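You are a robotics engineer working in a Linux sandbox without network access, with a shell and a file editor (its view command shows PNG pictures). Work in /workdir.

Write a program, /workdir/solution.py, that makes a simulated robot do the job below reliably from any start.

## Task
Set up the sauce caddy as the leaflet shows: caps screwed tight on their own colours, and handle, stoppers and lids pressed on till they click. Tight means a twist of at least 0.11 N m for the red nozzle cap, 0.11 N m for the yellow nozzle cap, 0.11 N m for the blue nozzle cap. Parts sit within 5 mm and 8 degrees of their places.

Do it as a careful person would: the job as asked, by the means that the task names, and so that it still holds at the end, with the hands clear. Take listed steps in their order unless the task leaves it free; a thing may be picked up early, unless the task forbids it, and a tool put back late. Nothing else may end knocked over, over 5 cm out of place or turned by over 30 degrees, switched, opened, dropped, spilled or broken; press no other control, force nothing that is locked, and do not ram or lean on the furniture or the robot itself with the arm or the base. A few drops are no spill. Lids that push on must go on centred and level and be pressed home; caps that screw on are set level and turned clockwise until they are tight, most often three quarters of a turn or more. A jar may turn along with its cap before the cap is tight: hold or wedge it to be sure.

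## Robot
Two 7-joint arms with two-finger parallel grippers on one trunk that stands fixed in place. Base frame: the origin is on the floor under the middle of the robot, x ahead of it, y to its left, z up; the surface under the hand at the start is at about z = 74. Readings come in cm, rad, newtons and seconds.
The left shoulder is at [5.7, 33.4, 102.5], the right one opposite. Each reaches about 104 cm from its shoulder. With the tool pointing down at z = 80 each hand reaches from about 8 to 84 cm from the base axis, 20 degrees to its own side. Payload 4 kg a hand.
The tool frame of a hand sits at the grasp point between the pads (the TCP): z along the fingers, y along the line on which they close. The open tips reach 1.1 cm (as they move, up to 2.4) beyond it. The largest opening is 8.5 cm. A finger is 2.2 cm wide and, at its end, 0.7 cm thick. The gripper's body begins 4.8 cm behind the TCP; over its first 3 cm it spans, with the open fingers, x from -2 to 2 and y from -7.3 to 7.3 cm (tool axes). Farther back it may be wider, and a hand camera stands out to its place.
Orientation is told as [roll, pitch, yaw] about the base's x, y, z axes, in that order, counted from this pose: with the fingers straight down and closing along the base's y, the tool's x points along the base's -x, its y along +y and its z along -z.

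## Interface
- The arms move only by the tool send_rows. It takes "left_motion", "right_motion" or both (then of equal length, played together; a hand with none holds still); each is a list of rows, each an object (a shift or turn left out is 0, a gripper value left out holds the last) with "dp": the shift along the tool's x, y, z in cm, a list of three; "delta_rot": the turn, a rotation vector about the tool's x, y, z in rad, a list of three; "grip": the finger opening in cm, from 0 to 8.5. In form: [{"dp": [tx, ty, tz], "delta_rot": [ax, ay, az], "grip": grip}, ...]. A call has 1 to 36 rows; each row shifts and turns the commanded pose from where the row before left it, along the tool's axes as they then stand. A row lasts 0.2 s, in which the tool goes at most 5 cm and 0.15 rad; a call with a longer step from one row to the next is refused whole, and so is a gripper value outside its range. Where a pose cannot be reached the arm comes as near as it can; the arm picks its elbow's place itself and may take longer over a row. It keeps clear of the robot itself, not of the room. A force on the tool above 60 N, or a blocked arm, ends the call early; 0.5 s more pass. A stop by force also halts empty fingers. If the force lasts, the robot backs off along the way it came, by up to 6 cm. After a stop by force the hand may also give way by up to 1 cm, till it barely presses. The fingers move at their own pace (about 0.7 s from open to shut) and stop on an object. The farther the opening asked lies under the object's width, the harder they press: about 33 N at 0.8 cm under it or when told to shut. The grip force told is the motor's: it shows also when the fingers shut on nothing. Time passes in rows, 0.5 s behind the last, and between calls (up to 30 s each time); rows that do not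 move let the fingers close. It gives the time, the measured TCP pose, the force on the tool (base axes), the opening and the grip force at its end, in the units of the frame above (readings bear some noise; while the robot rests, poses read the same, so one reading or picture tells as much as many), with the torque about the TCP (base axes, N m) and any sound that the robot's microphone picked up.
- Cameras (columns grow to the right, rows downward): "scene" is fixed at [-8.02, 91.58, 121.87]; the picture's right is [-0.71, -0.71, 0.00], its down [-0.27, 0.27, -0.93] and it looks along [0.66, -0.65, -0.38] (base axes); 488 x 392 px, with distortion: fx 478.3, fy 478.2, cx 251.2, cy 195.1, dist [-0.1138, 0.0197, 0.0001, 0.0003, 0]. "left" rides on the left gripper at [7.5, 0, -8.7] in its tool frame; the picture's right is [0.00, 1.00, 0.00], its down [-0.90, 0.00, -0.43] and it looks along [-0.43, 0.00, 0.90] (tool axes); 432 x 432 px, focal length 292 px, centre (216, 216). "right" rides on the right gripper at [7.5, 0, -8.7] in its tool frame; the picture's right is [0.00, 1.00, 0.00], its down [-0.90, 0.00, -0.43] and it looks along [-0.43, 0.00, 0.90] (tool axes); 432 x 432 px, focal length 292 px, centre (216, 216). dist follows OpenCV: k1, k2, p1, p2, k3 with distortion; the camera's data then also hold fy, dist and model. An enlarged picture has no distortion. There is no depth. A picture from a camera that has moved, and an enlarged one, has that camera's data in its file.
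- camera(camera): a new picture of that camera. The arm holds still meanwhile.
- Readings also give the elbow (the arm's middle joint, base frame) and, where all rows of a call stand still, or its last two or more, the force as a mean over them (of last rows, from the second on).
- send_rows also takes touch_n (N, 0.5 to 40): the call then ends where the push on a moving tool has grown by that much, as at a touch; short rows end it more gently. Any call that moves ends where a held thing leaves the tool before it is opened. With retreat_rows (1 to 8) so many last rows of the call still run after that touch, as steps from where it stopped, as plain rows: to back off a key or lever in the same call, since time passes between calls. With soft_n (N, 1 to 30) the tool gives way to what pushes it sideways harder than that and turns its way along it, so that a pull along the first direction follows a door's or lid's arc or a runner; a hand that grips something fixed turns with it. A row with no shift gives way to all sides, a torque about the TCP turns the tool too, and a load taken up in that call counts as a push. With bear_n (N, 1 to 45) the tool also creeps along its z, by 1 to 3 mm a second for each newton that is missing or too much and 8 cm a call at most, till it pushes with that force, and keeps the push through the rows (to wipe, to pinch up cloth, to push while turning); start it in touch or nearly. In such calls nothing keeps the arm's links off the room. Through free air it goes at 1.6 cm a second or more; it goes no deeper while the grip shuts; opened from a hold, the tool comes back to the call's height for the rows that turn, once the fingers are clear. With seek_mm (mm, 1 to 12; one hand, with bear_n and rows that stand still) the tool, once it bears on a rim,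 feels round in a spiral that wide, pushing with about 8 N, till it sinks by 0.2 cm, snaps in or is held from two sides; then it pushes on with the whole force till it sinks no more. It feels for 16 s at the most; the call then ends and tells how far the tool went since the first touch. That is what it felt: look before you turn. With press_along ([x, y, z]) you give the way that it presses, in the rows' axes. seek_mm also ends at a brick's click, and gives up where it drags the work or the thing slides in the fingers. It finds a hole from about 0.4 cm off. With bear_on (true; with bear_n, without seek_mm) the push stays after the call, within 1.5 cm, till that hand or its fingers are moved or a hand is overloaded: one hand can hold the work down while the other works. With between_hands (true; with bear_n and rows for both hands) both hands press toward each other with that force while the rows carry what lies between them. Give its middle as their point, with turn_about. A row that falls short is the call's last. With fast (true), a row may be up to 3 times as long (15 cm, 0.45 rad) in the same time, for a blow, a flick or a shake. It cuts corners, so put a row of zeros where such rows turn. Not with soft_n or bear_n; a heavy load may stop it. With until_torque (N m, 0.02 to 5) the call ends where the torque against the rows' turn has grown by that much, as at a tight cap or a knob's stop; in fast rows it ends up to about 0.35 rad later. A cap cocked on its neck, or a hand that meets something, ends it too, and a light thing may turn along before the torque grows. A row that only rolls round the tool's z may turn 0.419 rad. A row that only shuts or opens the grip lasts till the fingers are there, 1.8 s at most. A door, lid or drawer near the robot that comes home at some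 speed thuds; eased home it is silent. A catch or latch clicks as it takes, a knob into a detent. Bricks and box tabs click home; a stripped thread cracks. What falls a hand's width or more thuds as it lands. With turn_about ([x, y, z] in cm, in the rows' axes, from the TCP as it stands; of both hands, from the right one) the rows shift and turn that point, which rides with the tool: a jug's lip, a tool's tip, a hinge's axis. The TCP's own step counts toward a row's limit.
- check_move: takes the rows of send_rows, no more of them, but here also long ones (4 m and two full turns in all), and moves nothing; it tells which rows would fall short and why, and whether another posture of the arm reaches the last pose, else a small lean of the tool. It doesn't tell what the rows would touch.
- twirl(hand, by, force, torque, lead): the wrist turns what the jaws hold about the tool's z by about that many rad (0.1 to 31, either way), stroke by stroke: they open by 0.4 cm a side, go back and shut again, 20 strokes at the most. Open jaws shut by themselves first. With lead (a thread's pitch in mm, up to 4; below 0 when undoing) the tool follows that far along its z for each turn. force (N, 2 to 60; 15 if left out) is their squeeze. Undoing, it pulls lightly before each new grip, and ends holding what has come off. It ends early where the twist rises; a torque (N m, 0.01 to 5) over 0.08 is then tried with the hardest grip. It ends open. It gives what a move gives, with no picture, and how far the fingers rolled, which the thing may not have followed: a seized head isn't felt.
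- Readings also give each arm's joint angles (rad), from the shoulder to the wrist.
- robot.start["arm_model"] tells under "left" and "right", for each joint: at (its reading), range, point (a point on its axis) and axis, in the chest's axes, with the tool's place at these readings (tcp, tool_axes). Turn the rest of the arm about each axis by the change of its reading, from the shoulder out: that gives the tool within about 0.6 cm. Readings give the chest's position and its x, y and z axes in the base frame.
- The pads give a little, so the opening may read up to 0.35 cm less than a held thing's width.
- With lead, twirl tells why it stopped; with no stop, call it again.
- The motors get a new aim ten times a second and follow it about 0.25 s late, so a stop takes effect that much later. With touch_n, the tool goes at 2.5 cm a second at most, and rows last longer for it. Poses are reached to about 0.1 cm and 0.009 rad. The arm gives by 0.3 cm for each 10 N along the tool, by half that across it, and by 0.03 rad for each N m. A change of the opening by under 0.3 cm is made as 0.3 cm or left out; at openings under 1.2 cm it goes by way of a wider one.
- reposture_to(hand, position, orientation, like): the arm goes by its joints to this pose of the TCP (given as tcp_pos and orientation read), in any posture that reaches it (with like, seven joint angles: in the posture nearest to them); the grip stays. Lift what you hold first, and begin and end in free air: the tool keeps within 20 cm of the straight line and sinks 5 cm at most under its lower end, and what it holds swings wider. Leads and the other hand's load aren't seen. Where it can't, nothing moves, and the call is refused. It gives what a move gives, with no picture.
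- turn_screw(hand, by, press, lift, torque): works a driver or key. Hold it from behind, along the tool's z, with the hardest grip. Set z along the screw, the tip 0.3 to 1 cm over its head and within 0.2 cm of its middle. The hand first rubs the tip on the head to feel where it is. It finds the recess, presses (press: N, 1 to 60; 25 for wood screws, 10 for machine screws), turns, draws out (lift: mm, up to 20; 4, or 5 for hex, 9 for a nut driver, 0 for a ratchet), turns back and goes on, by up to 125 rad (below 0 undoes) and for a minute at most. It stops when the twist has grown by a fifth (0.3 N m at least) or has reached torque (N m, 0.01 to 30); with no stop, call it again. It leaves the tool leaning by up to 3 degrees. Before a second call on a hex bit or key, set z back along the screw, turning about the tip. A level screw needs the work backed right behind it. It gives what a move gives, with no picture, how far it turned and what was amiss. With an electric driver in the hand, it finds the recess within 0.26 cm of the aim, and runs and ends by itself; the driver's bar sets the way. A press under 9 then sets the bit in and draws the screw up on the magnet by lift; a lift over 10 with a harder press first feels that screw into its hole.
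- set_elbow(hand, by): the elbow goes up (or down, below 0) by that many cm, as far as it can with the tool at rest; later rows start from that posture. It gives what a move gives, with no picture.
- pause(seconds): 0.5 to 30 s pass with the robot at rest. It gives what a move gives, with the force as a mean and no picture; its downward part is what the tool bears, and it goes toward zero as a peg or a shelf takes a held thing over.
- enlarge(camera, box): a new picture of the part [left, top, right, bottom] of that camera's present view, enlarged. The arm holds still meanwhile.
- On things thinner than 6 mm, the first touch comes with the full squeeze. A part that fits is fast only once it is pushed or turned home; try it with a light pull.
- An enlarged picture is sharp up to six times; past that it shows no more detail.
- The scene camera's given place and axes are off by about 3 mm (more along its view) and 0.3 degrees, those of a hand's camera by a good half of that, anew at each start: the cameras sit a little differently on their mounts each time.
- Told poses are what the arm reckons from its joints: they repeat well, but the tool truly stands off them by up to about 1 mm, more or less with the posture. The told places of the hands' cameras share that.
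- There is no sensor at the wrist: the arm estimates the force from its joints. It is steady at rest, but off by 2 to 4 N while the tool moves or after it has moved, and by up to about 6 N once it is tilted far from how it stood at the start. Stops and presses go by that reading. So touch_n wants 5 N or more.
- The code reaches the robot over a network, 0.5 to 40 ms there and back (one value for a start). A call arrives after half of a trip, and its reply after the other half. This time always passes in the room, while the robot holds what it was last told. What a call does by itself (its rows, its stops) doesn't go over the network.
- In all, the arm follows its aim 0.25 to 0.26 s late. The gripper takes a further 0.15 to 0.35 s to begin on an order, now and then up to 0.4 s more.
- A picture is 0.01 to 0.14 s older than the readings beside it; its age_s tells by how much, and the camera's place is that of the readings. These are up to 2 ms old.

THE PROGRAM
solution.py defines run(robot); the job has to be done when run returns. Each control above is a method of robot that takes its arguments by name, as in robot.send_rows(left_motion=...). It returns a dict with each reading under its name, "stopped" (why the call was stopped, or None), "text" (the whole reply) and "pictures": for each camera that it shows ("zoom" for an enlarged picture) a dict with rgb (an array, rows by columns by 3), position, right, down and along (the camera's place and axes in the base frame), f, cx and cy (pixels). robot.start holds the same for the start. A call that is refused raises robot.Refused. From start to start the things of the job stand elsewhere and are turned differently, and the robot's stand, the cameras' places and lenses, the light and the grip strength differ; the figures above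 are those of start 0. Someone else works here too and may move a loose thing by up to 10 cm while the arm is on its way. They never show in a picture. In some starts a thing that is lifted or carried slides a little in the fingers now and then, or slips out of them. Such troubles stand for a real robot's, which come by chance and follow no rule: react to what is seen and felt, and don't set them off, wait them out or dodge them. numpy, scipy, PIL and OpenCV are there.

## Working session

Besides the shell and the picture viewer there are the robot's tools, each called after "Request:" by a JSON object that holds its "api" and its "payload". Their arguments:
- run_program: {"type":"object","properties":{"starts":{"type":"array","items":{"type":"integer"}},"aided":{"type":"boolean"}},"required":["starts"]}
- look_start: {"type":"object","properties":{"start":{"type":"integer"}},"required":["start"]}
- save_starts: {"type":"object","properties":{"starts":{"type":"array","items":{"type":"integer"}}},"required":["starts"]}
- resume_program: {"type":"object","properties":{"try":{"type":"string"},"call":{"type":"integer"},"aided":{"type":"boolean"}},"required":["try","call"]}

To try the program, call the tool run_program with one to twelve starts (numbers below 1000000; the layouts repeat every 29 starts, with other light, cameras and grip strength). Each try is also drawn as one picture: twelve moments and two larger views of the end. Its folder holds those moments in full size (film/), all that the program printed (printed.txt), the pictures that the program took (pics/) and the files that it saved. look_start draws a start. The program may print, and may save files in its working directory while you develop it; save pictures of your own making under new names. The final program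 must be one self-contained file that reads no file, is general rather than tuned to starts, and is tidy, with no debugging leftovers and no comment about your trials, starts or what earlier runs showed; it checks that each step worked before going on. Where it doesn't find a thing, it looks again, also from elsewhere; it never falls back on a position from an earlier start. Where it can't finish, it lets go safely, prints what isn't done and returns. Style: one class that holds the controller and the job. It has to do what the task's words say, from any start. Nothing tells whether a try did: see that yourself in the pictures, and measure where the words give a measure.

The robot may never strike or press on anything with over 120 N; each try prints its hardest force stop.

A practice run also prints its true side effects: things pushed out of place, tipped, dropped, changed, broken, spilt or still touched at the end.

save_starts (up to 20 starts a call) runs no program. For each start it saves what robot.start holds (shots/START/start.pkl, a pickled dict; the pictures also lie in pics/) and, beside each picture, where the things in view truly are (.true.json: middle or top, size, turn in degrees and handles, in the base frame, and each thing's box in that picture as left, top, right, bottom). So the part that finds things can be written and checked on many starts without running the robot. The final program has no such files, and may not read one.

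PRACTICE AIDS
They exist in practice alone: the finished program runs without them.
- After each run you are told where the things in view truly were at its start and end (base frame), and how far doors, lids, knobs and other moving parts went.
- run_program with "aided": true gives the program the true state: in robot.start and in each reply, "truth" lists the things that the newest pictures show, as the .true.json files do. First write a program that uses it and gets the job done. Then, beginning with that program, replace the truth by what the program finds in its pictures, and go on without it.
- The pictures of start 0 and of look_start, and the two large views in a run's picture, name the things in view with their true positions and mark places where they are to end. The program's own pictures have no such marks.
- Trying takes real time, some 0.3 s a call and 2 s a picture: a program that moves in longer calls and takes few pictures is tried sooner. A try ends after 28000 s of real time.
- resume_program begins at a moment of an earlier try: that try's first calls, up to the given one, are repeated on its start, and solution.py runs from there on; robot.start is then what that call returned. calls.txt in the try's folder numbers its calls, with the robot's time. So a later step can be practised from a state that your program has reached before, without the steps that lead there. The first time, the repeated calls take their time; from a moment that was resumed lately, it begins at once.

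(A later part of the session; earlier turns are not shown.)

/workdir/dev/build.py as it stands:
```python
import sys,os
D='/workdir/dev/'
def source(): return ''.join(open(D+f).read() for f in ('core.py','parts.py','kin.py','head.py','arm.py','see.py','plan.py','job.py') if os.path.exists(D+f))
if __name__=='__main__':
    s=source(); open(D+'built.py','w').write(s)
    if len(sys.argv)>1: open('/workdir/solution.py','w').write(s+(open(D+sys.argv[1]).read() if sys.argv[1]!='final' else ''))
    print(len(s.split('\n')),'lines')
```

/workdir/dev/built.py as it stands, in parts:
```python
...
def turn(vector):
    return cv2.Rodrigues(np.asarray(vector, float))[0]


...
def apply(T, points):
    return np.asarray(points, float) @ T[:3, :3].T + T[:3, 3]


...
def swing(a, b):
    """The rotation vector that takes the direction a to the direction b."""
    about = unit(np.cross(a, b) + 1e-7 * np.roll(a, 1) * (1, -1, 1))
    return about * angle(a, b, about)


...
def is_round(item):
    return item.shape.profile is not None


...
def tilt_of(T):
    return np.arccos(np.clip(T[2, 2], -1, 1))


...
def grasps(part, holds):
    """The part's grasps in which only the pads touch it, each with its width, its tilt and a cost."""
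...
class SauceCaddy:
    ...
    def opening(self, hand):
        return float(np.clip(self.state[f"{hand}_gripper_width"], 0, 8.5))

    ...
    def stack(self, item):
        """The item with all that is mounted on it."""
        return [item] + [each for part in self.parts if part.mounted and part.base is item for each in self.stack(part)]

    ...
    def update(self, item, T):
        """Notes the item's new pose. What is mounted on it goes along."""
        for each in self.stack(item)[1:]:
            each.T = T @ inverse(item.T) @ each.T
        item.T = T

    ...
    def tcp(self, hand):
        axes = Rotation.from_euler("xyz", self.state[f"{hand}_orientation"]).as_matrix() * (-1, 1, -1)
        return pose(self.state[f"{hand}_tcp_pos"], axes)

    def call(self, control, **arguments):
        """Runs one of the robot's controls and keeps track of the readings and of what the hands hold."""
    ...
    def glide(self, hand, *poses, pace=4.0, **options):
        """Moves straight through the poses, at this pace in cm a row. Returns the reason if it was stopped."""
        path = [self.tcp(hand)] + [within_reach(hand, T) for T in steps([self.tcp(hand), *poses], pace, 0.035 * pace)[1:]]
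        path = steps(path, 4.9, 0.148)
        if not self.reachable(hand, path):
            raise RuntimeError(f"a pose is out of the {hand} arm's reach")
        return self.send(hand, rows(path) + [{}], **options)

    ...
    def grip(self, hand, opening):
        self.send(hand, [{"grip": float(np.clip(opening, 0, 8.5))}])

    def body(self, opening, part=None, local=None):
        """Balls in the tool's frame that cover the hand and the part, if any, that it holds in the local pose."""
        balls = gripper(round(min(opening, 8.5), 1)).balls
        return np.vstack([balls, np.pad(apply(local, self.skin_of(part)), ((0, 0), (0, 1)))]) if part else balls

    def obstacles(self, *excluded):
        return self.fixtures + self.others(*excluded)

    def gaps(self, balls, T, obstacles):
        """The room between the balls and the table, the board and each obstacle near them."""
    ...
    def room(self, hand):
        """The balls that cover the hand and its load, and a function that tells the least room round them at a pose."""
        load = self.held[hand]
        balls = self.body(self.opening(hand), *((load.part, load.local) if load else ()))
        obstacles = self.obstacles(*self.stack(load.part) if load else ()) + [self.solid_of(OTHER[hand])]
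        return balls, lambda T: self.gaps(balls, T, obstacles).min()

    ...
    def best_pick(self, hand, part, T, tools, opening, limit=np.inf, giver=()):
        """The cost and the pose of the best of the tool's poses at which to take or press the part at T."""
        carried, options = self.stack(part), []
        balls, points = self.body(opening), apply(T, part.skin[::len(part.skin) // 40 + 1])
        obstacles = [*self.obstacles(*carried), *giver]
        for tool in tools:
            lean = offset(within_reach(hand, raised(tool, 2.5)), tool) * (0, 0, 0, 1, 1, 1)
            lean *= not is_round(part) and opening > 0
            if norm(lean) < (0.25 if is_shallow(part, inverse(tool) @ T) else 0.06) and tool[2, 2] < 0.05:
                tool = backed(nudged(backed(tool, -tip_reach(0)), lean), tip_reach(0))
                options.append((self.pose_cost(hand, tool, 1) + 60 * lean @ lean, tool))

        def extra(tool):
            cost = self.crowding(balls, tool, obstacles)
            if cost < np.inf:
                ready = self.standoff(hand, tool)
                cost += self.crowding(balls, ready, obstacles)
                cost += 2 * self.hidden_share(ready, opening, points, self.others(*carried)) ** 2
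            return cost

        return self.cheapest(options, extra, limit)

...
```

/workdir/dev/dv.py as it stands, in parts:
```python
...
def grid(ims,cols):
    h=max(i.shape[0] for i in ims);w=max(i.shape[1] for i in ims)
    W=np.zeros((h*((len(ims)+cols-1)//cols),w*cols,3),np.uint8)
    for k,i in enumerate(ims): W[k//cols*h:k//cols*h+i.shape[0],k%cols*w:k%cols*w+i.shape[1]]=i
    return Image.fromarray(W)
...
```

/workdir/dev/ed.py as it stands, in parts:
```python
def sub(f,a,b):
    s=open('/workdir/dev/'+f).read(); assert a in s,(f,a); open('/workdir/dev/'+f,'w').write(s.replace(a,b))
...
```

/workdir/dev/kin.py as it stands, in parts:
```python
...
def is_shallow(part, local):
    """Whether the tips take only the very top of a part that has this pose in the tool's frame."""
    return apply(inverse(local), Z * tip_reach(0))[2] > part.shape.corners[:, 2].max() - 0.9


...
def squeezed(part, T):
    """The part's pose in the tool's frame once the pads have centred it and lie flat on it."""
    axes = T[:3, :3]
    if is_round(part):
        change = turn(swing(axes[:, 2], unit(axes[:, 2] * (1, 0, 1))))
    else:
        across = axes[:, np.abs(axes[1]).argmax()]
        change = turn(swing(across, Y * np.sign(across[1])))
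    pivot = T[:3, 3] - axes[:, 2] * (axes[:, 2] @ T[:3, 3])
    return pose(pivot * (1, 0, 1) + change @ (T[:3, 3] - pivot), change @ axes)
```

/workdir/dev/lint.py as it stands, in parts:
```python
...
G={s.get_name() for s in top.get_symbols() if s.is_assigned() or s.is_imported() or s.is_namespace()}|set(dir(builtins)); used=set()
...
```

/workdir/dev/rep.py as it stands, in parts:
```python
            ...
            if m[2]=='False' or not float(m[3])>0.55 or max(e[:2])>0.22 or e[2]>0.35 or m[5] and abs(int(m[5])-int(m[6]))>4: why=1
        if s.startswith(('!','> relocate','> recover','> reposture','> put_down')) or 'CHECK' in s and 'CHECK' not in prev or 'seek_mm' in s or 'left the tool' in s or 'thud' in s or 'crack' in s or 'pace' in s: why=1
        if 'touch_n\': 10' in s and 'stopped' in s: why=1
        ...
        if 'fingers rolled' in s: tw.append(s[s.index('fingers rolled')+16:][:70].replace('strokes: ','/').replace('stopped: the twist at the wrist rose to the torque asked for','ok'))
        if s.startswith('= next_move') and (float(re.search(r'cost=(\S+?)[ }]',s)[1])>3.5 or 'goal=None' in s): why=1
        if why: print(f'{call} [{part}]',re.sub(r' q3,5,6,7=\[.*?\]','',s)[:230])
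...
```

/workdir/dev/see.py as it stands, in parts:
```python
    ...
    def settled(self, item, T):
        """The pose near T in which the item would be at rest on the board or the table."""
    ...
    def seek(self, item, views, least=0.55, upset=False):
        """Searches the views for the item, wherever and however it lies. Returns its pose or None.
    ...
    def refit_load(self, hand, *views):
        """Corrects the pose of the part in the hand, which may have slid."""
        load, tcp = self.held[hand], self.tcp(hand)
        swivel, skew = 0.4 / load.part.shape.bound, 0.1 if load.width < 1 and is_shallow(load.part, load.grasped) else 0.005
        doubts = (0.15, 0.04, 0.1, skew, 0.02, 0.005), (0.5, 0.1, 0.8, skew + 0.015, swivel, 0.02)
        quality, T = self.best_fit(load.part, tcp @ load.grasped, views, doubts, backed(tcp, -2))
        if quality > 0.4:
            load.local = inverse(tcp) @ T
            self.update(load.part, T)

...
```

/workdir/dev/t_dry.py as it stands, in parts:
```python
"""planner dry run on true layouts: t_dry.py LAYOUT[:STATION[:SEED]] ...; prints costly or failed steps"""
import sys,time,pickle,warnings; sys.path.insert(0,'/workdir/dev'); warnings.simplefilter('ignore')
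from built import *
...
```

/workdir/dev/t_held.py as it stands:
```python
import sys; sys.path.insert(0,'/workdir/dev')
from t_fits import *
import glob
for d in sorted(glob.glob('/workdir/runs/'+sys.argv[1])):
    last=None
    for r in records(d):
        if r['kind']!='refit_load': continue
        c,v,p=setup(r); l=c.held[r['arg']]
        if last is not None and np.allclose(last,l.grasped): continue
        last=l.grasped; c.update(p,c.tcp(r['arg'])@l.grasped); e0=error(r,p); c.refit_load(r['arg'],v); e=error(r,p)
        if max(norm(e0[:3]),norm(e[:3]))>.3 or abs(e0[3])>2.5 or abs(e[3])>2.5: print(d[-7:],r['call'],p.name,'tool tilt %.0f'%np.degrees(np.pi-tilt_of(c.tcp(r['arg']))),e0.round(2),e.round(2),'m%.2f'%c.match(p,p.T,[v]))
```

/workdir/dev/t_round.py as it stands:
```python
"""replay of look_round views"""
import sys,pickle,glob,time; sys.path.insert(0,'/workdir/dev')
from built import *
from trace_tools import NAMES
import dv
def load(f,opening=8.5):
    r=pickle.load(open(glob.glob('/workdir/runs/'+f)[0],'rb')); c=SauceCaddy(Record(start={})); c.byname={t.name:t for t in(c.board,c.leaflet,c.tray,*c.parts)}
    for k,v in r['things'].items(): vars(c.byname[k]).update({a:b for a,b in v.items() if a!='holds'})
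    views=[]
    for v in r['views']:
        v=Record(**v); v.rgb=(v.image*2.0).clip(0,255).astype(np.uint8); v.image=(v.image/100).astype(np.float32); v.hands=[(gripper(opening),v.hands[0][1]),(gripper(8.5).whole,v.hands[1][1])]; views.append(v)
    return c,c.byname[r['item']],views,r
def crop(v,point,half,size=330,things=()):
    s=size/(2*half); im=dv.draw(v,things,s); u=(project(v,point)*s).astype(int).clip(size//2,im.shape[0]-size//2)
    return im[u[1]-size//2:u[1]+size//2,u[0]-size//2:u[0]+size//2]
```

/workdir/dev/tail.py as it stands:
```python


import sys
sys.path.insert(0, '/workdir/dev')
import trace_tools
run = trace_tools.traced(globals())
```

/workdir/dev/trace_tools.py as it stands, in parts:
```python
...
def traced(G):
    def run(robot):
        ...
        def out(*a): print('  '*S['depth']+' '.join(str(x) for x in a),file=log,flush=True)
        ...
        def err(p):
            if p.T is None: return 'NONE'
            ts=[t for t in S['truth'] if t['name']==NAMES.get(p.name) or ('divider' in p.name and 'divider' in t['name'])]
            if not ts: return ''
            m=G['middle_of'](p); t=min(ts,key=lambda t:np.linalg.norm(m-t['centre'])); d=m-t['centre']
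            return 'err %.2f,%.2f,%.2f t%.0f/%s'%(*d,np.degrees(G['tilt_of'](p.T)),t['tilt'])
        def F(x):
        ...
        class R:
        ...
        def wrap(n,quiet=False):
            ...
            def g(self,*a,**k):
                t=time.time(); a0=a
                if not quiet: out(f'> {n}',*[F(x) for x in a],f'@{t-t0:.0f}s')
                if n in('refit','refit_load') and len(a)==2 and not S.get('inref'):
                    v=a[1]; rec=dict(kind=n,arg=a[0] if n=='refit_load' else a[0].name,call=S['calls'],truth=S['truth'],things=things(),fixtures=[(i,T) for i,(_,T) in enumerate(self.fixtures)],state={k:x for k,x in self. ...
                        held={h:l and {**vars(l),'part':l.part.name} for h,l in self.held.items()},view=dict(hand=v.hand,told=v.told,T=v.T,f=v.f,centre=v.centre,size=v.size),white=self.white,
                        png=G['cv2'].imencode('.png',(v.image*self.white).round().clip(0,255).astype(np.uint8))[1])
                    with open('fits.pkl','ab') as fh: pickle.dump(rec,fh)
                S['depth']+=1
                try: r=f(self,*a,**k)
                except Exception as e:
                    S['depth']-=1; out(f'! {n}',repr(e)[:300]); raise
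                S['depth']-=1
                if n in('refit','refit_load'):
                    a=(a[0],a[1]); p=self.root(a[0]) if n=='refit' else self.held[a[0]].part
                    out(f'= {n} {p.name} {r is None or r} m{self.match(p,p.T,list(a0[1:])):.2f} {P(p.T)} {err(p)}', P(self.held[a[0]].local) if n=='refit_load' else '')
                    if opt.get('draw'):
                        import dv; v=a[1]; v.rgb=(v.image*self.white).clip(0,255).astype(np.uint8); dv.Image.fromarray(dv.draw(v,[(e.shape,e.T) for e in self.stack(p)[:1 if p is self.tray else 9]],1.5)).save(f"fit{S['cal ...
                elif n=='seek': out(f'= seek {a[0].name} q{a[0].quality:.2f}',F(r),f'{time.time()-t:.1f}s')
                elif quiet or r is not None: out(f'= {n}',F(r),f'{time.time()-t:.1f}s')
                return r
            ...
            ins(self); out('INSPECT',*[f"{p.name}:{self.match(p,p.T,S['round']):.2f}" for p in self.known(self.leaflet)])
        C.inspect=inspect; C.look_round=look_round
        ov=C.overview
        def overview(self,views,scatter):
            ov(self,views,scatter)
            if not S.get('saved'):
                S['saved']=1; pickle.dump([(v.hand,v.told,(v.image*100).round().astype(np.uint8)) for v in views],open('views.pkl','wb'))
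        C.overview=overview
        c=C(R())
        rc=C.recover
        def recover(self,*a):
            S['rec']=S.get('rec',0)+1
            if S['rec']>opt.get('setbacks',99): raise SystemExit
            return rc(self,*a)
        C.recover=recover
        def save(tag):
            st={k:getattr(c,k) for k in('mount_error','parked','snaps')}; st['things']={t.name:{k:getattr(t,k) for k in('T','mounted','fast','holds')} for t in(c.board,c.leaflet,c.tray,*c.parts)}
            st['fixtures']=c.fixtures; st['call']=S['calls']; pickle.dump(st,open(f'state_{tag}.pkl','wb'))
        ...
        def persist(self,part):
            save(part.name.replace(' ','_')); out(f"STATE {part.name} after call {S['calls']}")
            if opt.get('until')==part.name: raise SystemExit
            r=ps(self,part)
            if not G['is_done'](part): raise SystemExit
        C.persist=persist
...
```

```bash
cd /workdir/dev; cat > /tmp/e.py <<'E'
import sys; sys.path.insert(0,'/workdir/dev')
from ed import *
sub('kin.py','change = turn(swing(across, Y * np.sign(across[1])))','change = turn(swing(across, Y * np.sign(across[1])) * (0.5 if is_shallow(part, T) else 1))')
sub('kin.py','''only the very top of a part that has this pose in the tool's frame."""
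    return apply''','''only the very top of a plate that has this pose in the tool's frame. It may hang askew."""
    return not is_round(part) and apply''')
sub('see.py','if load.width < 1 and is_shallow','if is_shallow')
sub('trace_tools.py','''        c=C(R())
''','''        ce=C.check_ends; sh=G['shows_hole']
        def shows_hole(v,p):
            r=sh(v,p); S['nz']=S.get('nz',0)+1
            pickle.dump(dict(view={k:getattr(v,k) for k in('T','f','centre','size')},image=(v.image*100).round().astype(np.uint8),T=p.T,name=p.name,truth=S['truth']),open(f"zoom{S['calls']:04d}.pkl",'wb')); return r
        def check_ends(self,p):
            T=p.T; ce(self,p); out('= check_ends',p.name,'FLIPPED' if T[:3,2]@p.T[:3,2]<0 else 'kept',err(p))
        G['shows_hole']=shows_hole; C.check_ends=check_ends
        if opt.get('drop'):
            pk=C.pick; D=opt['drop']; rng=np.random.default_rng([D['seed'],int(abs(robot.start['left_tcp_pos'][0])*100)]); done=set()
            def pick(self,part,move):
                giving=any(self.held.values()); r=pk(self,part,move); key=(part.name,len(self.stack(part)))
                if r and not giving and key not in done:
                    done.add(key)
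                    if rng.random()<D['p'].get(part.name.split()[-1]+'+'*(key[1]>1),0):
                        h=move.hand; high=rng.uniform(*D['h']); tilt=rng.uniform(*D['tilt'])*rng.choice([-1,1]); way=rng.uniform(0,7)
                        if 'lid' in part.name or 'stopper' in part.name or 'cap' in part.name: tilt*=D.get('more',1)
                        out('DROP',part.name,'h%.1f tilt%.2f'%(high,tilt)); T=G['raised'](self.tcp(h),high); self.glide(h,T); room=self.room(h)[1]
                        for k in range(12):
                            T2=G['nudged'](T,np.r_[0,0,0,np.cos(way+k*.53),np.sin(way+k*.53),0]*tilt)
                            if all(room(U)>.5 and G['strain'](h,U)<9 for U in G['steps']([T,T2],1,.1)):
                                try: self.glide(h,T2); break
                                except RuntimeError: pass
                        self.held[h]=None; self.grip(h,self.opening(h)+1.5); self.call('pause',seconds=1); self.update(part,self.settled(part,part.T)); S['rec']=S.get('rec',0)-1
                        raise RuntimeError('TEST')
                return r
            C.pick=pick
            G['print']=lambda s:None if 'TEST' in s else print(s)
        c=C(R())
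''')
sub('trace_tools.py',"if not G['is_done'](part): raise SystemExit","if not G['is_done'](part) and not opt.get('drop'): raise SystemExit")
sub('trace_tools.py',"elif n=='seek': out(f'= seek {a[0].name} q{a[0].quality:.2f}',F(r),","elif n=='seek': out(f'= seek {a[0].name} q{a[0].quality:.2f}',F(r),err(G['Record'](**{**vars(a[0]),'T':r})),")
sub('rep.py',"'> put_down'))","'> put_down','DROP')) or 'FLIPPED' in s")
E
python3 /tmp/e.py; python3 build.py tail.py; python3 lint.py; export OMP_NUM_THREADS=1; (python3 t_all.py ../runs/018_start{3,6,7} > /tmp/a.txt 2>&1 & python3 t_all.py ../runs/018_start{8,9,14} > /tmp/b.txt 2>&1; wait); cat /tmp/a.txt /tmp/b.txt;  (python3 t_dry.py 0 1 3 5 7 > /tmp/a.txt 2>&1 & python3 t_dry.py 10 12 14 15 17 > /tmp/b.txt 2>&1; wait); cat /tmp/a.txt /tmp/b.txt | cut -c1-500
```

```text
1755 lines
unused globals ['y']
unused methods set()
long lines 19 129
/018_start3 16s meanq 0.89 leaf 0.80 
/018_start6 14s meanq 0.90 leaf 0.71 
/018_start7 12s meanq 0.90 leaf 0.83 
/018_start8 14s meanq 0.90 leaf 0.81 
/018_start9 15s meanq 0.90 leaf 0.83 
018_start14 13s meanq 0.89 leaf 0.84 
0 24s peanut bottle HAND 5.9 l [58 62 77|t0 y-105] tilt1.6 4s
1 55s FAIL blue stopper at [60 53 75|t90 y108] 18s | shaker HAND 7.1 r [60 -33 77|t31 y-164] tilt1.0 17s
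3 28s peanut bottle HAND 5.9 l [74 43 77|t10 y-105] tilt1.6 4s | chilli bottle seat 5.3 l [40 62 77|t59 y108] tilt0.5 4s
5 24s peanut bottle HAND 5.1 l [82 38 77|t18 y-105] tilt1.3 3s
7 34s pink jar HAND 6.5 r [37 -49 77|t10 y-105] tilt1.6 11s
10 28s peanut bottle HAND 5.0 l [73 39 77|t0 y-105] tilt1.6 5s | shaker HAND 5.3 r [47 -58 77|t0 y108] tilt1.6 3s
12 18s 
14 20s left divider seat 5.3 r [84 -32 81|t15 y-83] tilt0.2 0s
15 21s peanut bottle HAND 5.6 l [85 9 77|t20 y-105] tilt1.6 3s
17 28s pink jar HAND 6.5 r [48 -50 77|t0 y-105] tilt1.6 8s
```

```bash
cd /workdir/dev; cat > opt.json <<'E'
{"draw":0,"setbacks":14,"drop":{"seed":1,"h":[2,13],"tilt":[0,0.5],"more":2,"p":{"divider":0.6,"handle":0.7,"bottle":0.35,"cap":0.5,"bottle+":0.0,"stopper":0.7,"shaker":0.5,"jar":0.5,"lid":0.8}}}
E
python3 build.py tail.py
```

```text
1755 lines
```

Request:
{"api": "run_program", "payload": {"starts": [16,19,13,17,18,4], "aided": true}}

```text
start 16: the program ran to its end; ended at 2997 s after 1740 calls; force stops 0; side effects: none; picture: runs/019_start16/film.png
truly, at the start (base frame, cm): short orange divider middle [66.5, -24.4, 76.8], turned -85.0 degrees; short orange divider middle [67.8, -39.3, 76.8], turned -85.0 degrees; chilli sauce bottle middle [62.7, 19.2, 80.7], turned 174.0 degrees; peanut sauce bottle middle [40.9, 28.4, 80.7], turned -124.0 degrees; sweet soy sauce bottle middle [41.8, 0.9, 80.7], turned 69.0 degrees; green topping jar middle [40.1, -13.0, 78.2], turned -164.0 degrees; pink topping jar middle [43.3, -35.4, 78.2], turned 83.0 degrees; steel pepper shaker middle [55.1, -39.8, 79.2], turned 78.0 degrees; black carrying handle middle [61.7, -32.3, 81.0], turned -85.0 degrees; red nozzle cap middle [42.3, 36.7, 76.5],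 turned 112.0 degrees; red tip stopper middle [64.2, -9.8, 75.8], turned 18.0 degrees; yellow nozzle cap middle [40.2, 7.9, 76.9], turned 0.0 degrees; yellow tip stopper middle [48.1, 25.3, 75.8], turned -145.0 degrees; blue nozzle cap middle [55.2, 30.6, 76.9], turned -40.0 degrees; blue tip stopper middle [34.4, 32.3, 75.8], turned -50.0 degrees; green jar lid middle [52.8, -48.5, 75.6], turned -107.0 degrees
truly, at the end (base frame, cm): short orange divider middle [54.8, -9.3, 77.2], turned 5.0 degrees; short orange divider middle [66.5, -38.6, 76.8], turned -84.0 degrees; chilli sauce bottle middle [57.0, -0.3, 81.1], turned 12.0 degrees; peanut sauce bottle middle [57.6, -6.0, 81.1], turned 36.0 degrees; sweet soy sauce bottle middle [43.2, -8.1, 77.2], turned 10.0 degrees; green topping jar middle [39.6, -13.3, 78.2], turned -165.0 degrees; pink topping jar middle [43.3, -35.4, 78.2], turned 83.0 degrees; steel pepper shaker middle [55.1, -39.8, 79.2], turned 78.0 degrees; black carrying handle middle [54.6, -6.4, 81.4], turned -85.0 degrees; red nozzle cap middle [57.0, -0.3, 88.4], turned -119.0 degrees; red tip stopper middle [64.2, -9.8, 75.8], turned 18.0 degrees; yellow nozzle cap middle [40.2, 7.9, 76.9], turned 0.0 degrees; yellow tip stopper middle [48.1, 25.3, 75.8], turned -145.0 degrees; blue nozzle cap middle [55.2, 30.6, 76.9], turned -40.0 degrees; blue tip stopper middle [34.4, 32.3, 75.8], turned -50.0 degrees; green jar lid middle [52.8, -48.5, 75.6], turned -107.0 degrees
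Setback: no grasp takes the left divider to its place.
Setback: no grasp takes the left divider to its place.
Setback: no grasp takes the left divider to its place.
Setback: no grasp takes the left divider to its place.
Setback: the soy bottle is nowhere to be seen.
Setback: the soy bottle is nowhere to be seen.
Setback: the soy bottle is nowhere to be seen.
Setback: the soy bottle is nowhere to be seen.
Setback: the soy bottle is nowhere to be seen.
Setback: the soy bottle is nowhere to be seen.
Setback: the soy bottle is nowhere to be seen.
Setback: the soy bottle is nowhere to be seen.
Setback: the soy bottle is nowhere to be seen.
Setback: the soy bottle is nowhere to be seen.
Setback: the red cap has left its place.
real 2816 s, robot 2997 s, calls 1740

start 19: the program ran to its end; ended at 3189 s after 2113 calls; force stops 0; side effects: caddy yellow tip on the floor; picture: runs/019_start19/film.png
truly, at the start (base frame, cm): short orange divider middle [59.6, -26.9, 76.8], turned -93.0 degrees; short orange divider middle [58.9, -41.9, 76.8], turned -93.0 degrees; chilli sauce bottle middle [38.8, 32.0, 80.7], turned -32.0 degrees; peanut sauce bottle middle [51.3, 22.6, 80.7], turned 12.0 degrees; sweet soy sauce bottle middle [35.4, -2.0, 80.7], turned 97.0 degrees; green topping jar middle [48.4, -20.7, 78.2], turned -96.0 degrees; pink topping jar middle [47.3, -31.5, 78.2], turned -39.0 degrees; steel pepper shaker middle [37.7, -37.9, 79.2], turned -102.0 degrees; black carrying handle middle [53.7, -34.2, 81.0], turned -93.0 degrees; red nozzle cap middle [53.3, 33.7, 76.9], turned -46.0 degrees; red tip stopper middle [36.3, -11.2, 75.8], turned -162.0 degrees; yellow nozzle cap middle [52.6, 12.3, 76.9], turned 83.0 degrees; yellow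 tip stopper middle [36.1, 17.2, 75.8], turned 82.0 degrees; blue nozzle cap middle [39.3, 24.0, 76.9], turned 11.0 degrees; blue tip stopper middle [34.0, 6.5, 75.8], turned -71.0 degrees; green jar lid middle [33.8, -47.2, 75.6], turned -141.0 degrees
truly, at the end (base frame, cm): short orange divider middle [49.9, -10.7, 77.2], turned 178.0 degrees; short orange divider middle [61.7, -42.3, 75.0], turned -93.0 degrees; chilli sauce bottle middle [53.2, -2.0, 81.1], turned -21.0 degrees; peanut sauce bottle middle [53.2, -7.9, 81.1], turned -9.0 degrees; sweet soy sauce bottle middle [52.8, -13.9, 81.1], turned 8.0 degrees; green topping jar middle [48.4, -20.7, 78.2], turned -96.0 degrees; pink topping jar middle [47.0, -31.5, 78.2], turned -39.0 degrees; steel pepper shaker middle [37.8, -37.9, 79.2], turned -102.0 degrees; black carrying handle middle [50.0, -7.7, 81.4], turned -93.0 degrees; red nozzle cap middle [53.2, -2.0, 88.0], turned -56.0 degrees; red tip stopper middle [53.2, -2.0, 89.7], turned -120.0 degrees; yellow nozzle cap middle [53.2, -7.9, 88.0], turned 163.0 degrees; blue nozzle cap middle [52.8, -13.9, 88.0], turned 115.0 degrees; blue tip stopper middle [34.0, 6.5, 75.8], turned -71.0 degrees; green jar lid middle [33.8, -47.2, 75.6], turned -141.0 degrees; pink jar lid middle [36.3, -21.9, 75.6], turned -139.0 degrees
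Setback: no grasp takes the left divider to its place.
Setback: no grasp takes the left divider to its place.
Setback: no grasp takes the left divider to its place.
Setback: no grasp takes the left divider to its place.
Setback: the fingers met something at the blue cap.
Setback: the yellow stopper is nowhere to be seen.
Setback: the yellow stopper is nowhere to be seen.
Setback: the yellow stopper is nowhere to be seen.
Setback: the yellow stopper is nowhere to be seen.
Setback: the yellow stopper is nowhere to be seen.
Setback: the yellow stopper is nowhere to be seen.
Setback: the yellow stopper is nowhere to be seen.
Setback: the yellow stopper is nowhere to be seen.
Setback: the yellow stopper is nowhere to be seen.
Setback: the yellow stopper is nowhere to be seen.
real 3078 s, robot 3189 s, calls 2113

start 13: the program ran to its end; ended at 4068 s after 2384 calls; force stops 0; side effects: caddy red top on the floor; caddy green lid on the floor; caddy shaker on the floor; picture: runs/019_start13/film.png
truly, at the start (base frame, cm): short orange divider middle [60.7, -28.6, 76.8], turned -89.0 degrees; short orange divider middle [61.1, -43.6, 76.8], turned -89.0 degrees; chilli sauce bottle middle [55.6, 35.2, 79.9], turned -171.0 degrees; peanut sauce bottle middle [46.9, 21.9, 80.7], turned 78.0 degrees; sweet soy sauce bottle middle [56.9, 12.4, 80.7], turned 98.0 degrees; green topping jar middle [39.6, -10.1, 78.2], turned -7.0 degrees; pink topping jar middle [39.2, -37.0, 78.2], turned -79.0 degrees; steel pepper shaker middle [35.5, -46.1, 79.2], turned -19.0 degrees; black carrying handle middle [55.4, -36.2, 81.0], turned -89.0 degrees; red nozzle cap middle [35.8, 33.5, 76.5], turned -155.0 degrees; red tip stopper middle [54.8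, 5.8, 75.8], turned 76.0 degrees; yellow nozzle cap middle [37.7, -2.1, 76.9], turned -121.0 degrees; yellow tip stopper middle [43.8, 15.9, 75.8], turned -6.0 degrees; blue nozzle cap middle [30.7, 2.3, 76.6], turned -169.0 degrees; blue tip stopper middle [39.4, 21.1, 75.8], turned 33.0 degrees; green jar lid middle [31.9, -14.2, 75.5], turned 60.0 degrees
truly, at the end (base frame, cm): short orange divider middle [50.1, -12.7, 77.2], turned 1.0 degrees; short orange divider middle [49.9, -6.8, 77.2], turned 1.0 degrees; chilli sauce bottle middle [52.7, -3.8, 81.1], turned 9.0 degrees; peanut sauce bottle middle [53.1, -9.8, 81.1], turned 163.0 degrees; green topping jar middle [46.8, -3.9, 78.6], turned -1.0 degrees; pink topping jar middle [47.0, -15.9, 78.6], turned -62.0 degrees; steel pepper shaker middle [43.0, -39.5, 2.2], turned 55.0 degrees; black carrying handle middle [50.0, -9.8, 81.4], turned 91.0 degrees; red tip stopper middle [54.8, 5.8, 75.8], turned 76.0 degrees; yellow nozzle cap middle [53.1, -9.8, 88.0], turned -172.0 degrees; blue nozzle cap middle [53.1, -15.6, 88.0], turned 91.0 degrees; blue tip stopper middle [37.2, 26.4, 75.6], turned 168.0 degrees; green jar lid middle [29.7, -151.6, 0.8], turned -33.0 degrees; pink jar lid middle [48.9, -30.2, 75.6], turned -63.0 degrees; teal sauce caddy middle [50.0, -9.8, 77.0], turned -89.0 degrees; white drying board middle [47.8, -9.9, 75.5], turned -89.0 degrees
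Setback: 42.77411122341249 is not a number from -40 to 40.
Setback: the left arm fell short of a pose.
Setback: the red cap is nowhere to be seen.
Setback: the red cap is nowhere to be seen.
Setback: the red cap is nowhere to be seen.
Setback: the red cap is nowhere to be seen.
Setback: the red cap is nowhere to be seen.
Setback: the red cap is nowhere to be seen.
Setback: the red cap is nowhere to be seen.
Setback: the red cap is nowhere to be seen.
Setback: the shaker is nowhere to be seen.
Setback: no grasp takes the shaker to its place.
Setback: the shaker is nowhere to be seen.
Setback: the shaker is nowhere to be seen.
Setback: the green lid did not click.
real 3887 s, robot 4068 s, calls 2384

start 17: the program ran to its end; ended at 2709 s after 1760 calls; force stops 0; side effects: caddy blue top on the floor; picture: runs/019_start17/film.png
truly, at the start (base frame, cm): short orange divider middle [59.5, -20.5, 76.8], turned -86.0 degrees; short orange divider middle [60.5, -35.4, 76.8], turned -86.0 degrees; chilli sauce bottle middle [40.1, 25.8, 80.7], turned -100.0 degrees; peanut sauce bottle middle [48.7, 23.1, 80.7], turned 82.0 degrees; sweet soy sauce bottle middle [34.5, 17.3, 80.7], turned 27.0 degrees; green topping jar middle [35.2, 3.2, 78.2], turned -6.0 degrees; pink topping jar middle [47.8, -48.9, 76.4], turned 177.0 degrees; steel pepper shaker middle [36.7, -42.8, 79.2], turned 19.0 degrees; black carrying handle middle [54.5, -28.3, 81.0], turned -86.0 degrees; red nozzle cap middle [37.0, 40.2, 76.6], turned -175.0 degrees; red tip stopper middle [39.0, 9.5, 75.8], turned -172.0 degrees; yellow nozzle cap middle [53.2, 12.6, 76.9], turned 41.0 degrees; yellow tip stopper middle [41.2, 33.8, 75.8], turned 144.0 degrees;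 blue nozzle cap middle [29.4, 27.7, 76.9], turned -169.0 degrees; blue tip stopper middle [48.8, 29.9, 75.8], turned 161.0 degrees; green jar lid middle [32.1, -25.9, 75.6], turned -46.0 degrees
truly, at the end (base frame, cm): short orange divider middle [47.9, -5.2, 77.2], turned -176.0 degrees; short orange divider middle [57.7, -35.4, 76.1], turned -85.0 degrees; chilli sauce bottle middle [50.4, 3.8, 81.1], turned -88.0 degrees; peanut sauce bottle middle [50.9, -2.0, 81.1], turned -115.0 degrees; sweet soy sauce bottle middle [51.2, -7.9, 81.1], turned -80.0 degrees; green topping jar middle [35.2, 3.2, 78.2], turned -6.0 degrees; pink topping jar middle [47.8, -48.9, 76.4], turned 177.0 degrees; steel pepper shaker middle [36.7, -42.8, 79.2], turned 19.0 degrees; black carrying handle middle [47.7, -2.2, 81.4], turned 94.0 degrees; red nozzle cap middle [50.4, 3.8, 88.0], turned 157.0 degrees; red tip stopper middle [38.7, 7.0, 75.6], turned 166.0 degrees; yellow nozzle cap middle [50.9, -2.0, 88.0], turned 99.0 degrees; yellow tip stopper middle [35.0, 33.7, 75.8], turned -130.0 degrees; blue tip stopper middle [48.8, 29.9, 75.8], turned 161.0 degrees; green jar lid middle [32.1, -25.9, 75.6], turned -46.0 degrees; pink jar lid middle [35.5, -7.3, 75.6], turned -22.0 degrees
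Setback: no grasp takes the left divider to its place.
Setback: no grasp takes the left divider to its place.
Setback: no grasp takes the left divider to its place.
Setback: no grasp takes the left divider to its place.
Setback: the blue cap is nowhere to be seen.
Setback: the blue cap is nowhere to be seen.
Setback: the blue cap is nowhere to be seen.
Setback: the blue cap is nowhere to be seen.
Setback: the blue cap is nowhere to be seen.
Setback: the blue cap is nowhere to be seen.
Setback: the blue cap is nowhere to be seen.
Setback: the blue cap is nowhere to be seen.
Setback: no grasp takes the red stopper to its place.
Setback: no grasp takes the red stopper to its place.
Setback: no grasp takes the red stopper to its place.
real 2594 s, robot 2709 s, calls 1760

start 18: the program ran to its end; ended at 3132 s after 1900 calls; force stops 0; side effects: caddy blue bottle on the floor; picture: runs/019_start18/film.png
truly, at the start (base frame, cm): short orange divider middle [55.9, -28.7, 76.8], turned -100.0 degrees; short orange divider middle [53.2, -43.4, 76.8], turned -100.0 degrees; chilli sauce bottle middle [61.6, 19.3, 80.7], turned 128.0 degrees; peanut sauce bottle middle [62.5, 28.7, 80.7], turned 95.0 degrees; sweet soy sauce bottle middle [39.7, 9.3, 80.7], turned 147.0 degrees; green topping jar middle [44.6, -23.7, 78.2], turned -6.0 degrees; pink topping jar middle [44.6, -36.6, 78.2], turned 78.0 degrees; steel pepper shaker middle [28.2, -54.7, 76.3], turned 173.0 degrees; black carrying handle middle [49.1, -35.1, 81.0], turned -100.0 degrees; red nozzle cap middle [54.1, 31.8, 76.9], turned 61.0 degrees; red tip stopper middle [42.2, 3.1, 75.8], turned -165.0 degrees; yellow nozzle cap middle [34.5, -14.1, 76.9], turned -124.0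 degrees; yellow tip stopper middle [46.5, 27.6, 75.8], turned -59.0 degrees; blue nozzle cap middle [40.2, 22.5, 76.9], turned -42.0 degrees; blue tip stopper middle [36.2, 29.0, 75.0], turned -39.0 degrees; green jar lid middle [35.0, -30.9, 75.6], turned -100.0 degrees
truly, at the end (base frame, cm): short orange divider middle [48.4, -11.1, 77.2], turned 170.0 degrees; short orange divider middle [55.6, -43.1, 75.5], turned -96.0 degrees; chilli sauce bottle middle [53.1, -3.0, 81.1], turned -43.0 degrees; peanut sauce bottle middle [52.1, -8.7, 81.1], turned 125.0 degrees; green topping jar middle [44.6, -23.7, 78.2], turned -6.0 degrees; pink topping jar middle [44.6, -36.6, 78.2], turned 78.0 degrees; steel pepper shaker middle [28.2, -54.7, 76.3], turned 173.0 degrees; black carrying handle middle [48.9, -8.2, 81.4], turned -100.0 degrees; red nozzle cap middle [53.1, -3.0, 88.4], turned -106.0 degrees; red tip stopper middle [42.2, 3.1, 75.8], turned -165.0 degrees; yellow nozzle cap middle [52.1, -8.7, 88.4], turned -85.0 degrees; yellow tip stopper middle [46.5, 27.6, 75.8], turned -59.0 degrees; blue nozzle cap middle [40.2, 22.5, 76.9], turned -42.0 degrees; blue tip stopper middle [36.2, 29.0, 75.0], turned -39.0 degrees; green jar lid middle [35.0, -30.9, 75.6], turned -100.0 degrees; pink jar lid middle [34.1, -22.7, 75.6], turned -100.0 degrees
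Setback: no grasp takes the left divider to its place.
Setback: no grasp takes the left divider to its place.
Setback: no grasp takes the left divider to its place.
Setback: no grasp takes the left divider to its place.
Setback: the soy bottle is nowhere to be seen.
Setback: the soy bottle is nowhere to be seen.
Setback: the soy bottle is nowhere to be seen.
Setback: the soy bottle is nowhere to be seen.
Setback: the soy bottle is nowhere to be seen.
Setback: the soy bottle is nowhere to be seen.
Setback: the soy bottle is nowhere to be seen.
Setback: the soy bottle is nowhere to be seen.
Setback: the soy bottle is nowhere to be seen.
Setback: the soy bottle is nowhere to be seen.
Setback: the soy bottle is nowhere to be seen.
real 2972 s, robot 3132 s, calls 1900

start 4: the program ran to its end; ended at 2518 s after 1528 calls; force stops 0; side effects: none; picture: runs/019_start4/film.png
truly, at the start (base frame, cm): short orange divider middle [70.1, -14.3, 76.8], turned -77.0 degrees; short orange divider middle [73.4, -29.0, 76.8], turned -77.0 degrees; chilli sauce bottle middle [58.8, 42.1, 80.7], turned 68.0 degrees; peanut sauce bottle middle [33.8, 21.0, 80.7], turned -25.0 degrees; sweet soy sauce bottle middle [44.5, -3.0, 80.7], turned -116.0 degrees; green topping jar middle [58.6, -15.7, 78.2], turned -41.0 degrees; pink topping jar middle [48.4, -39.7, 78.2], turned 101.0 degrees; steel pepper shaker middle [47.5, -25.1, 79.2], turned -171.0 degrees; black carrying handle middle [66.4, -22.8, 81.0], turned -77.0 degrees; red nozzle cap middle [31.9, 35.2, 76.9], turned 123.0 degrees; red tip stopper middle [47.9, -10.0, 75.8], turned 85.0 degrees; yellow nozzle cap middle [66.8, 5.1, 76.9], turned 169.0 degrees; yellow tip stopper middle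 [53.8, 36.3, 75.8], turned -97.0 degrees; blue nozzle cap middle [46.9, 33.9, 76.9], turned -159.0 degrees; blue tip stopper middle [56.8, 30.5, 75.8], turned 1.0 degrees; green jar lid middle [68.5, -38.7, 75.5], turned 174.0 degrees
truly, at the end (base frame, cm): short orange divider middle [56.6, -1.0, 77.2], turned 13.0 degrees; chilli sauce bottle middle [57.7, 8.3, 81.1], turned 29.0 degrees; peanut sauce bottle middle [58.9, 2.6, 81.1], turned -176.0 degrees; sweet soy sauce bottle middle [60.2, -3.2, 81.1], turned 39.0 degrees; green topping jar middle [51.8, 7.3, 78.6], turned 58.0 degrees; pink topping jar middle [54.3, -4.6, 78.6], turned 27.0 degrees; steel pepper shaker middle [53.0, 1.4, 79.6], turned 75.0 degrees; black carrying handle middle [55.9, 1.9, 81.4], turned -77.0 degrees; red nozzle cap middle [57.7, 8.3, 88.0], turned -135.0 degrees; red tip stopper middle [57.7, 8.3, 89.7], turned 102.0 degrees; yellow nozzle cap middle [58.9, 2.6, 88.0], turned 154.0 degrees; yellow tip stopper middle [58.9, 2.6, 89.7], turned -46.0 degrees; blue nozzle cap middle [60.2, -3.2, 88.0], turned -60.0 degrees; blue tip stopper middle [60.2, -3.2, 89.7], turned 51.0 degrees; green jar lid middle [51.8, 7.3, 81.7], turned -147.0 degrees; pink jar lid middle [54.3, -4.6, 81.7], turned -93.0 degrees
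Setback: no grasp takes the left divider to its place.
Setback: no grasp takes the left divider to its place.
Setback: no grasp takes the left divider to its place.
Setback: no grasp takes the left divider to its place.
Setback: the handle slipped out of the hand.
Setback: no grasp takes the left divider to its place.
Setback: no grasp takes the left divider to its place.
Setback: no grasp takes the left divider to its place.
Setback: no grasp takes the left divider to its place.
Setback: no grasp takes the left divider to its place.
Not done: left divider.
real 2981 s, robot 2518 s, calls 1528
```

```bash
cd /workdir; for s in 16 19 13 17 18 4; do echo "== $s"; awk '/DROP/{d=$0; n=0} /= seek/{if(d!=""&&n<1){print d, $0; n++}} /= next_move/{if(d!=""&&n<3){sub(/local=\[[^]]*\]/,""); print "     ",$0; n++}} /^STATE/{d=""}' runs/019_start$s/log.txt | sed 's/  */ /g; s/DROP //; s/= seek [a-z ]* q/q/; s/= next_move//; s/hand=//; s/tool=//; s/[0-9.]*s$//' | cut -c1-130; done
```

```text
== 16
 left divider h7.6 tilt-0.33 q0.84 [66.81 -37.50 76.36|t75 y-176] err -0.12,-0.05,0.06 t75/78 
 handle h4.1 tilt-0.13 q0.78 [64.95 -33.28 74.69|t45 y-175] err -0.11,-0.03,-0.22 t45/46 
  {left width=0.60 tilt=0.35 [55.62 -33.19 84.02|t48 y95] cost=3.98 goal=[54.38 -6.42 75.22|t0 y5]} 
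  {left width=0.60 tilt=0.35 [55.84 -33.20 84.06|t48 y95] cost=4.10 goal=[54.37 -6.42 75.22|t0 y5]} 
 soy bottle h9.5 tilt-0.12 q0.55 None NONE 
== 19
 left divider h3.1 tilt0.19 q0.55 None NONE 
 handle h12.4 tilt-0.15 q0.76 [49.46 -35.16 77.86|t83 y-4] err 0.19,-0.20,0.06 t97/97 
  {right width=4 tilt=1.57 [51.17 -42.73 79.64|t7 y-94] cost=6.08 goal=None} 
 yellow cap h11.5 tilt0.58 q0.84 [53.27 13.18 74.80|t0 y-173] err 0.07,-0.02,0.00 t0/0 
  {left width=3.78 tilt=0.00 [53.27 13.18 77.40|t0 y87] cost=1.03 goal=[53.27 -7.81 86.33|t0 y8]} 
 blue cap h5.7 tilt-0.69 q0.88 [41.03 25.25 74.80|t0 y-145] err 0.03,-0.05,0.00 t0/0 
  {left width=3.78 tilt=0.00 [41.03 25.25 77.40|t0 y75] cost=1.18 goal=[53.04 -13.83 86.34|t0 y118]} 
  {left width=3.78 tilt=0.00 [45.56 22.59 77.40|t0 y-136] cost=1.36 goal=[53.04 -13.85 86.34|t0 y118]} 
 yellow stopper h9.5 tilt0.84 q0.55 None NONE 
== 13
 left divider h3.0 tilt0.33 q0.55 None NONE 
  {right width=0.40 tilt=0.55 [59.15 -46.07 78.26|t61 y91] cost=7.44 goal=[49.64 -7.00 75.20|t0 y91]} 
 soy bottle h12.9 tilt-0.03 q0.82 [60.85 13.28 77.57|t83 y31] err -0.09,0.02,-0.10 t97/97 
  {left width=4.96 tilt=2.34 [63.10 14.78 77.87|t38 y32] cost=7.52 goal=None} 
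  {right width=2.92 tilt=0.00 [39.18 7.92 87.88|t0 y179] cost=0.76 goal=[52.92 -15.68 75.25|t0 y1]} 
 yellow cap h3.2 tilt0.06 q0.81 [37.97 -2.18 74.80|t0 y-178] err -0.03,-0.18,-0.00 t0/0 
  {left width=3.78 tilt=0.00 [37.97 -2.18 77.40|t0 y132] cost=1.14 goal=[53.00 -9.92 86.35|t0 y-59]} 
 red cap h6.7 tilt-0.13 q0.55 None NONE 
 yellow stopper h3.3 tilt0.03 q0.99 [43.77 15.85 74.80|t0 y-162] err -0.03,-0.05,0.00 t0/0 
  {left width=1.65 tilt=0.00 [43.76 15.79 77.54|t0 y68] cost=0.44 goal=[52.93 -9.87 88.61|t0 y51]} 
 blue stopper h12.4 tilt-0.76 q0.96 [36.96 25.30 75.62|t90 y78] err -0.04,-0.03,0.02 t90/90 
  {left width=1.65 tilt=0.80 [37.46 28.10 77.51|t44 y78] cost=5.11 goal=[52.94 -15.65 88.61|t0 y122]} 
  {left width=1.65 tilt=0.80 [37.53 28.05 77.51|t44 y79] cost=5.40 goal=[52.94 -15.65 88.61|t0 y122]} 
 shaker h12.6 tilt0.09 q0.55 None NONE 
 green jar h7.1 tilt0.35 q0.83 [39.74 -11.25 74.80|t0 y-174] err -0.06,-0.15,-0.00 t0/0 
  {right width=4.36 tilt=0.00 [39.74 -11.25 82.72|t0 y-34] cost=1.03 goal=[46.69 -4.15 75.16|t0 y1]} 
 pink jar h10.6 tilt-0.31 q0.83 [41.70 -37.46 77.24|t90 y4] err -0.11,-0.13,0.04 t90/89 
  {right width=4.88 tilt=1.57 [45.77 -36.86 78.12|t20 y4] cost=6.83 goal=None} 
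 green lid h6.9 tilt0.77 q0.55 None NONE 
== 17
 left divider h11.6 tilt-0.26 q0.55 None NONE 
 blue cap h3.2 tilt0.82 q0.55 None NONE 
 yellow stopper h9.2 tilt-0.84 q0.97 [35.09 33.73 74.80|t0 y-17] err 0.09,0.03,0.00 t0/0 
  {left width=1.65 tilt=0.17 [35.39 33.77 77.70|t10 y-177] cost=1.45 goal=[50.94 -1.98 88.57|t0 y4]} 
  {left width=1.65 tilt=0.35 [35.54 33.36 77.77|t20 y140] cost=1.54 goal=[50.95 -1.97 88.57|t0 y4]} 
 red stopper h5.7 tilt-0.23 q0.95 [39.02 7.96 75.62|t90 y-104] err 0.08,-0.01,0.02 t90/90 
== 18
 left divider h10.5 tilt0.28 q0.55 None NONE 
 handle h7.4 tilt0.25 q0.76 [52.40 -38.37 74.70|t43 y164] err 0.01,-0.04,-0.18 t43/44 
  {left width=0.60 tilt=0.17 [43.09 -35.36 85.13|t44 y74] cost=5.40 goal=[48.87 -8.17 75.22|t0 y-10]} 
 peanut bottle h2.9 tilt-0.18 q0.55 None NONE 
  {left width=2.92 tilt=0.00 [62.81 26.67 87.88|t0 y147] cost=0.57 goal=[51.93 -8.79 75.22|t0 y-10]} 
 soy bottle h6.6 tilt-0.03 q0.55 None NONE 
 yellow cap h8.7 tilt-0.65 q0.73 [36.55 -12.39 74.80|t0 y-5] err 0.05,-0.09,0.00 t0/0 
  {left width=3.78 tilt=0.00 [36.55 -12.39 77.40|t0 y175] cost=1.63 goal=[51.92 -8.71 86.32|t0 y-80]} 
 red cap h2.7 tilt0.43 q0.55 None NONE 
  {left width=3.78 tilt=0.00 [52.76 31.38 77.40|t0 y33] cost=0.95 goal=[52.94 -3.14 86.30|t0 y110]} 
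== 4
 left divider h9.6 tilt-0.47 q0.55 None NONE 
 right divider h9.7 tilt0.50 q0.95 [70.78 -17.59 74.80|t0 y13] err -0.02,0.01,0.00 t0/0 
  {right width=0.40 tilt=0.35 [70.60 -16.77 79.57|t20 y103] cost=3.59 goal=[56.34 -0.91 75.20|t0 y103]} 
 handle h12.2 tilt-0.27 q0.78 [63.56 -25.60 76.50|t89 y-9] err -0.01,-0.02,-0.22 t89/89 
  {right width=4 tilt=1.57 [64.45 -32.74 79.90|t11 y-99] cost=5.42 goal=None} 
  {right width=4 tilt=1.57 [64.46 -32.80 80.05|t12 y-99] cost=6.94 goal=None} 
 yellow cap h3.5 tilt0.99 q0.70 [66.43 3.06 74.80|t0 y-156] err 0.03,-0.14,0.00 t0/0 
  {left width=3.78 tilt=0.17 [66.61 3.31 77.55|t10 y-126] cost=1.81 goal=[58.92 2.52 86.31|t0 y-67]} 
 yellow stopper h2.7 tilt0.75 q0.55 None NONE 
  {left width=1.65 tilt=0.00 [53.68 38.39 77.54|t0 y61] cost=0.48 goal=[58.84 2.45 88.57|t0 y153]} 
 red stopper h3.2 tilt-0.29 q0.92 [49.19 -11.13 75.62|t90 y-44] err 0.02,-0.02,0.02 t90/90 
  {right width=1.65 tilt=1.05 [50.99 -12.84 77.66|t30 y137] cost=5.67 goal=[57.56 8.27 88.57|t0 y-117]} 
 blue stopper h7.5 tilt-0.83 q0.94 [56.89 28.40 75.62|t90 y-48] err -0.04,-0.13,0.02 t90/90 
  {left width=1.65 tilt=1.05 [58.57 26.50 77.66|t30 y131] cost=5.10 goal=[60.00 -3.09 88.56|t0 y133]} 
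 pink jar h12.6 tilt-0.30 q0.55 None NONE 
  {right width=4.88 tilt=1.57 [41.89 -30.93 77.38|t0 y127] cost=7.22 goal=None} 
 pink lid h12.4 tilt0.22 q0.86 [43.36 -16.63 74.80|t0 y-130] 
  {left width=5.04 tilt=0.17 [43.60 -16.50 77.36|t10 y-150] cost=2.77 goal=[54.22 -4.47 80.91|t0 y43]} 
```

```bash
cd /workdir/dev; cat > /tmp/q.py <<'E'
import sys; sys.path.insert(0,'/workdir/dev')
from t_round import *
ims=[]
for s in (16,19,17,18,4):
    f=sorted(glob.glob(f'/workdir/runs/019_start{s}/round*.pkl'))[0]
    c,p,views,r=load(f[14:]); T=c.seek(p,views,.55,True); st=pickle.load(open(f'/workdir/runs/019_start{s}/state_left_divider.pkl','rb')); c.fixtures=st['fixtures']; p.T=T
    L=inverse(st['things']['left divider']['T'])@T
    print(s,'%.2f'%p.quality,apply(L,p.shape.middle).round(1),L[:3,2].round(2),[t['tilt'] for t in r['truth'] if 'divider' in t['name']],round(np.degrees(tilt_of(T))))
    for w in list(grasps(p,()))[::2]:
        g=c.gaps(c.body(5.7),p.T@w.tool,c.obstacles(p)); g2=c.gaps(c.body(4.8),p.T@w.tool,c.obstacles(p)); print('   ',g[:2].round(1),g[2:].min().round(1),g2[2:].min().round(1),end='')
    print()
    ims+=[crop(v,apply(T,p.shape.middle),85,260,things=[(p.shape,T)]) for v in views[1:]]
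dv.grid(ims[::2]+ims[1::2],5).save('/tmp/p.png')
E
OMP_NUM_THREADS=1 python3 /tmp/q.py
```

```text
16 0.84 [-2.6  2.   2.1] [-0.97  0.01  0.25] [0, 78] 75
    [2.1 1.3] -0.4 -0.4    [2.1 1.3] -0.4 -0.4    [2.  1.2] -0.4 -0.4    [2.  1.2] -0.3 -0.3    [2.  1.2] -0.2 -0.2
19 0.85 [ 2.6 -0.2  0.5] [ 0.83 -0.   -0.56] [0, 123] 124
    [-0.6  2. ] 0.6 0.2    [-0.6  2. ] 0.6 0.2    [-0.6  2. ] 2.1 2.1    [-0.6  2. ] 0.6 0.3    [-0.6  2. ] 0.6 0.2
17 0.83 [-2.9  0.3  1.2] [-0.79 -0.03  0.61] [0, 56] 52
    [-30.8  -0.5] 0.7 0.3    [-30.7  -0.5] -0.2 -0.2    [-30.7  -0.5] -0.3 -0.3    [-30.7  -0.5] -0.3 -0.3    [-30.7  -0.5] -0.3 -0.3
18 0.85 [2.3 0.8 0.7] [-0.81 -0.09  0.58] [0, 57] 54
    [-0.3  1.2] -4.3 -4.4    [-0.4  1.3] -4.3 -4.4    [-0.6  1.5] -3.3 -3.3    [-0.7  1.6] -2.2 -2.2    [-0.8  1.8] -1.3 -1.3
4 0.87 [ 0.4 -0.1  2. ] [-0.24  0.    0.97] [0, 102] 90
    [ 0.3 -0.3] -0.3 0.2    [ 0.3 -0.3] 1.4 1.4    [ 0.3 -0.3] 1.0 1.0    [ 0.3 -0.3] -0.5 -0.1    [ 0.3 -0.3] 0.1 0.4
```

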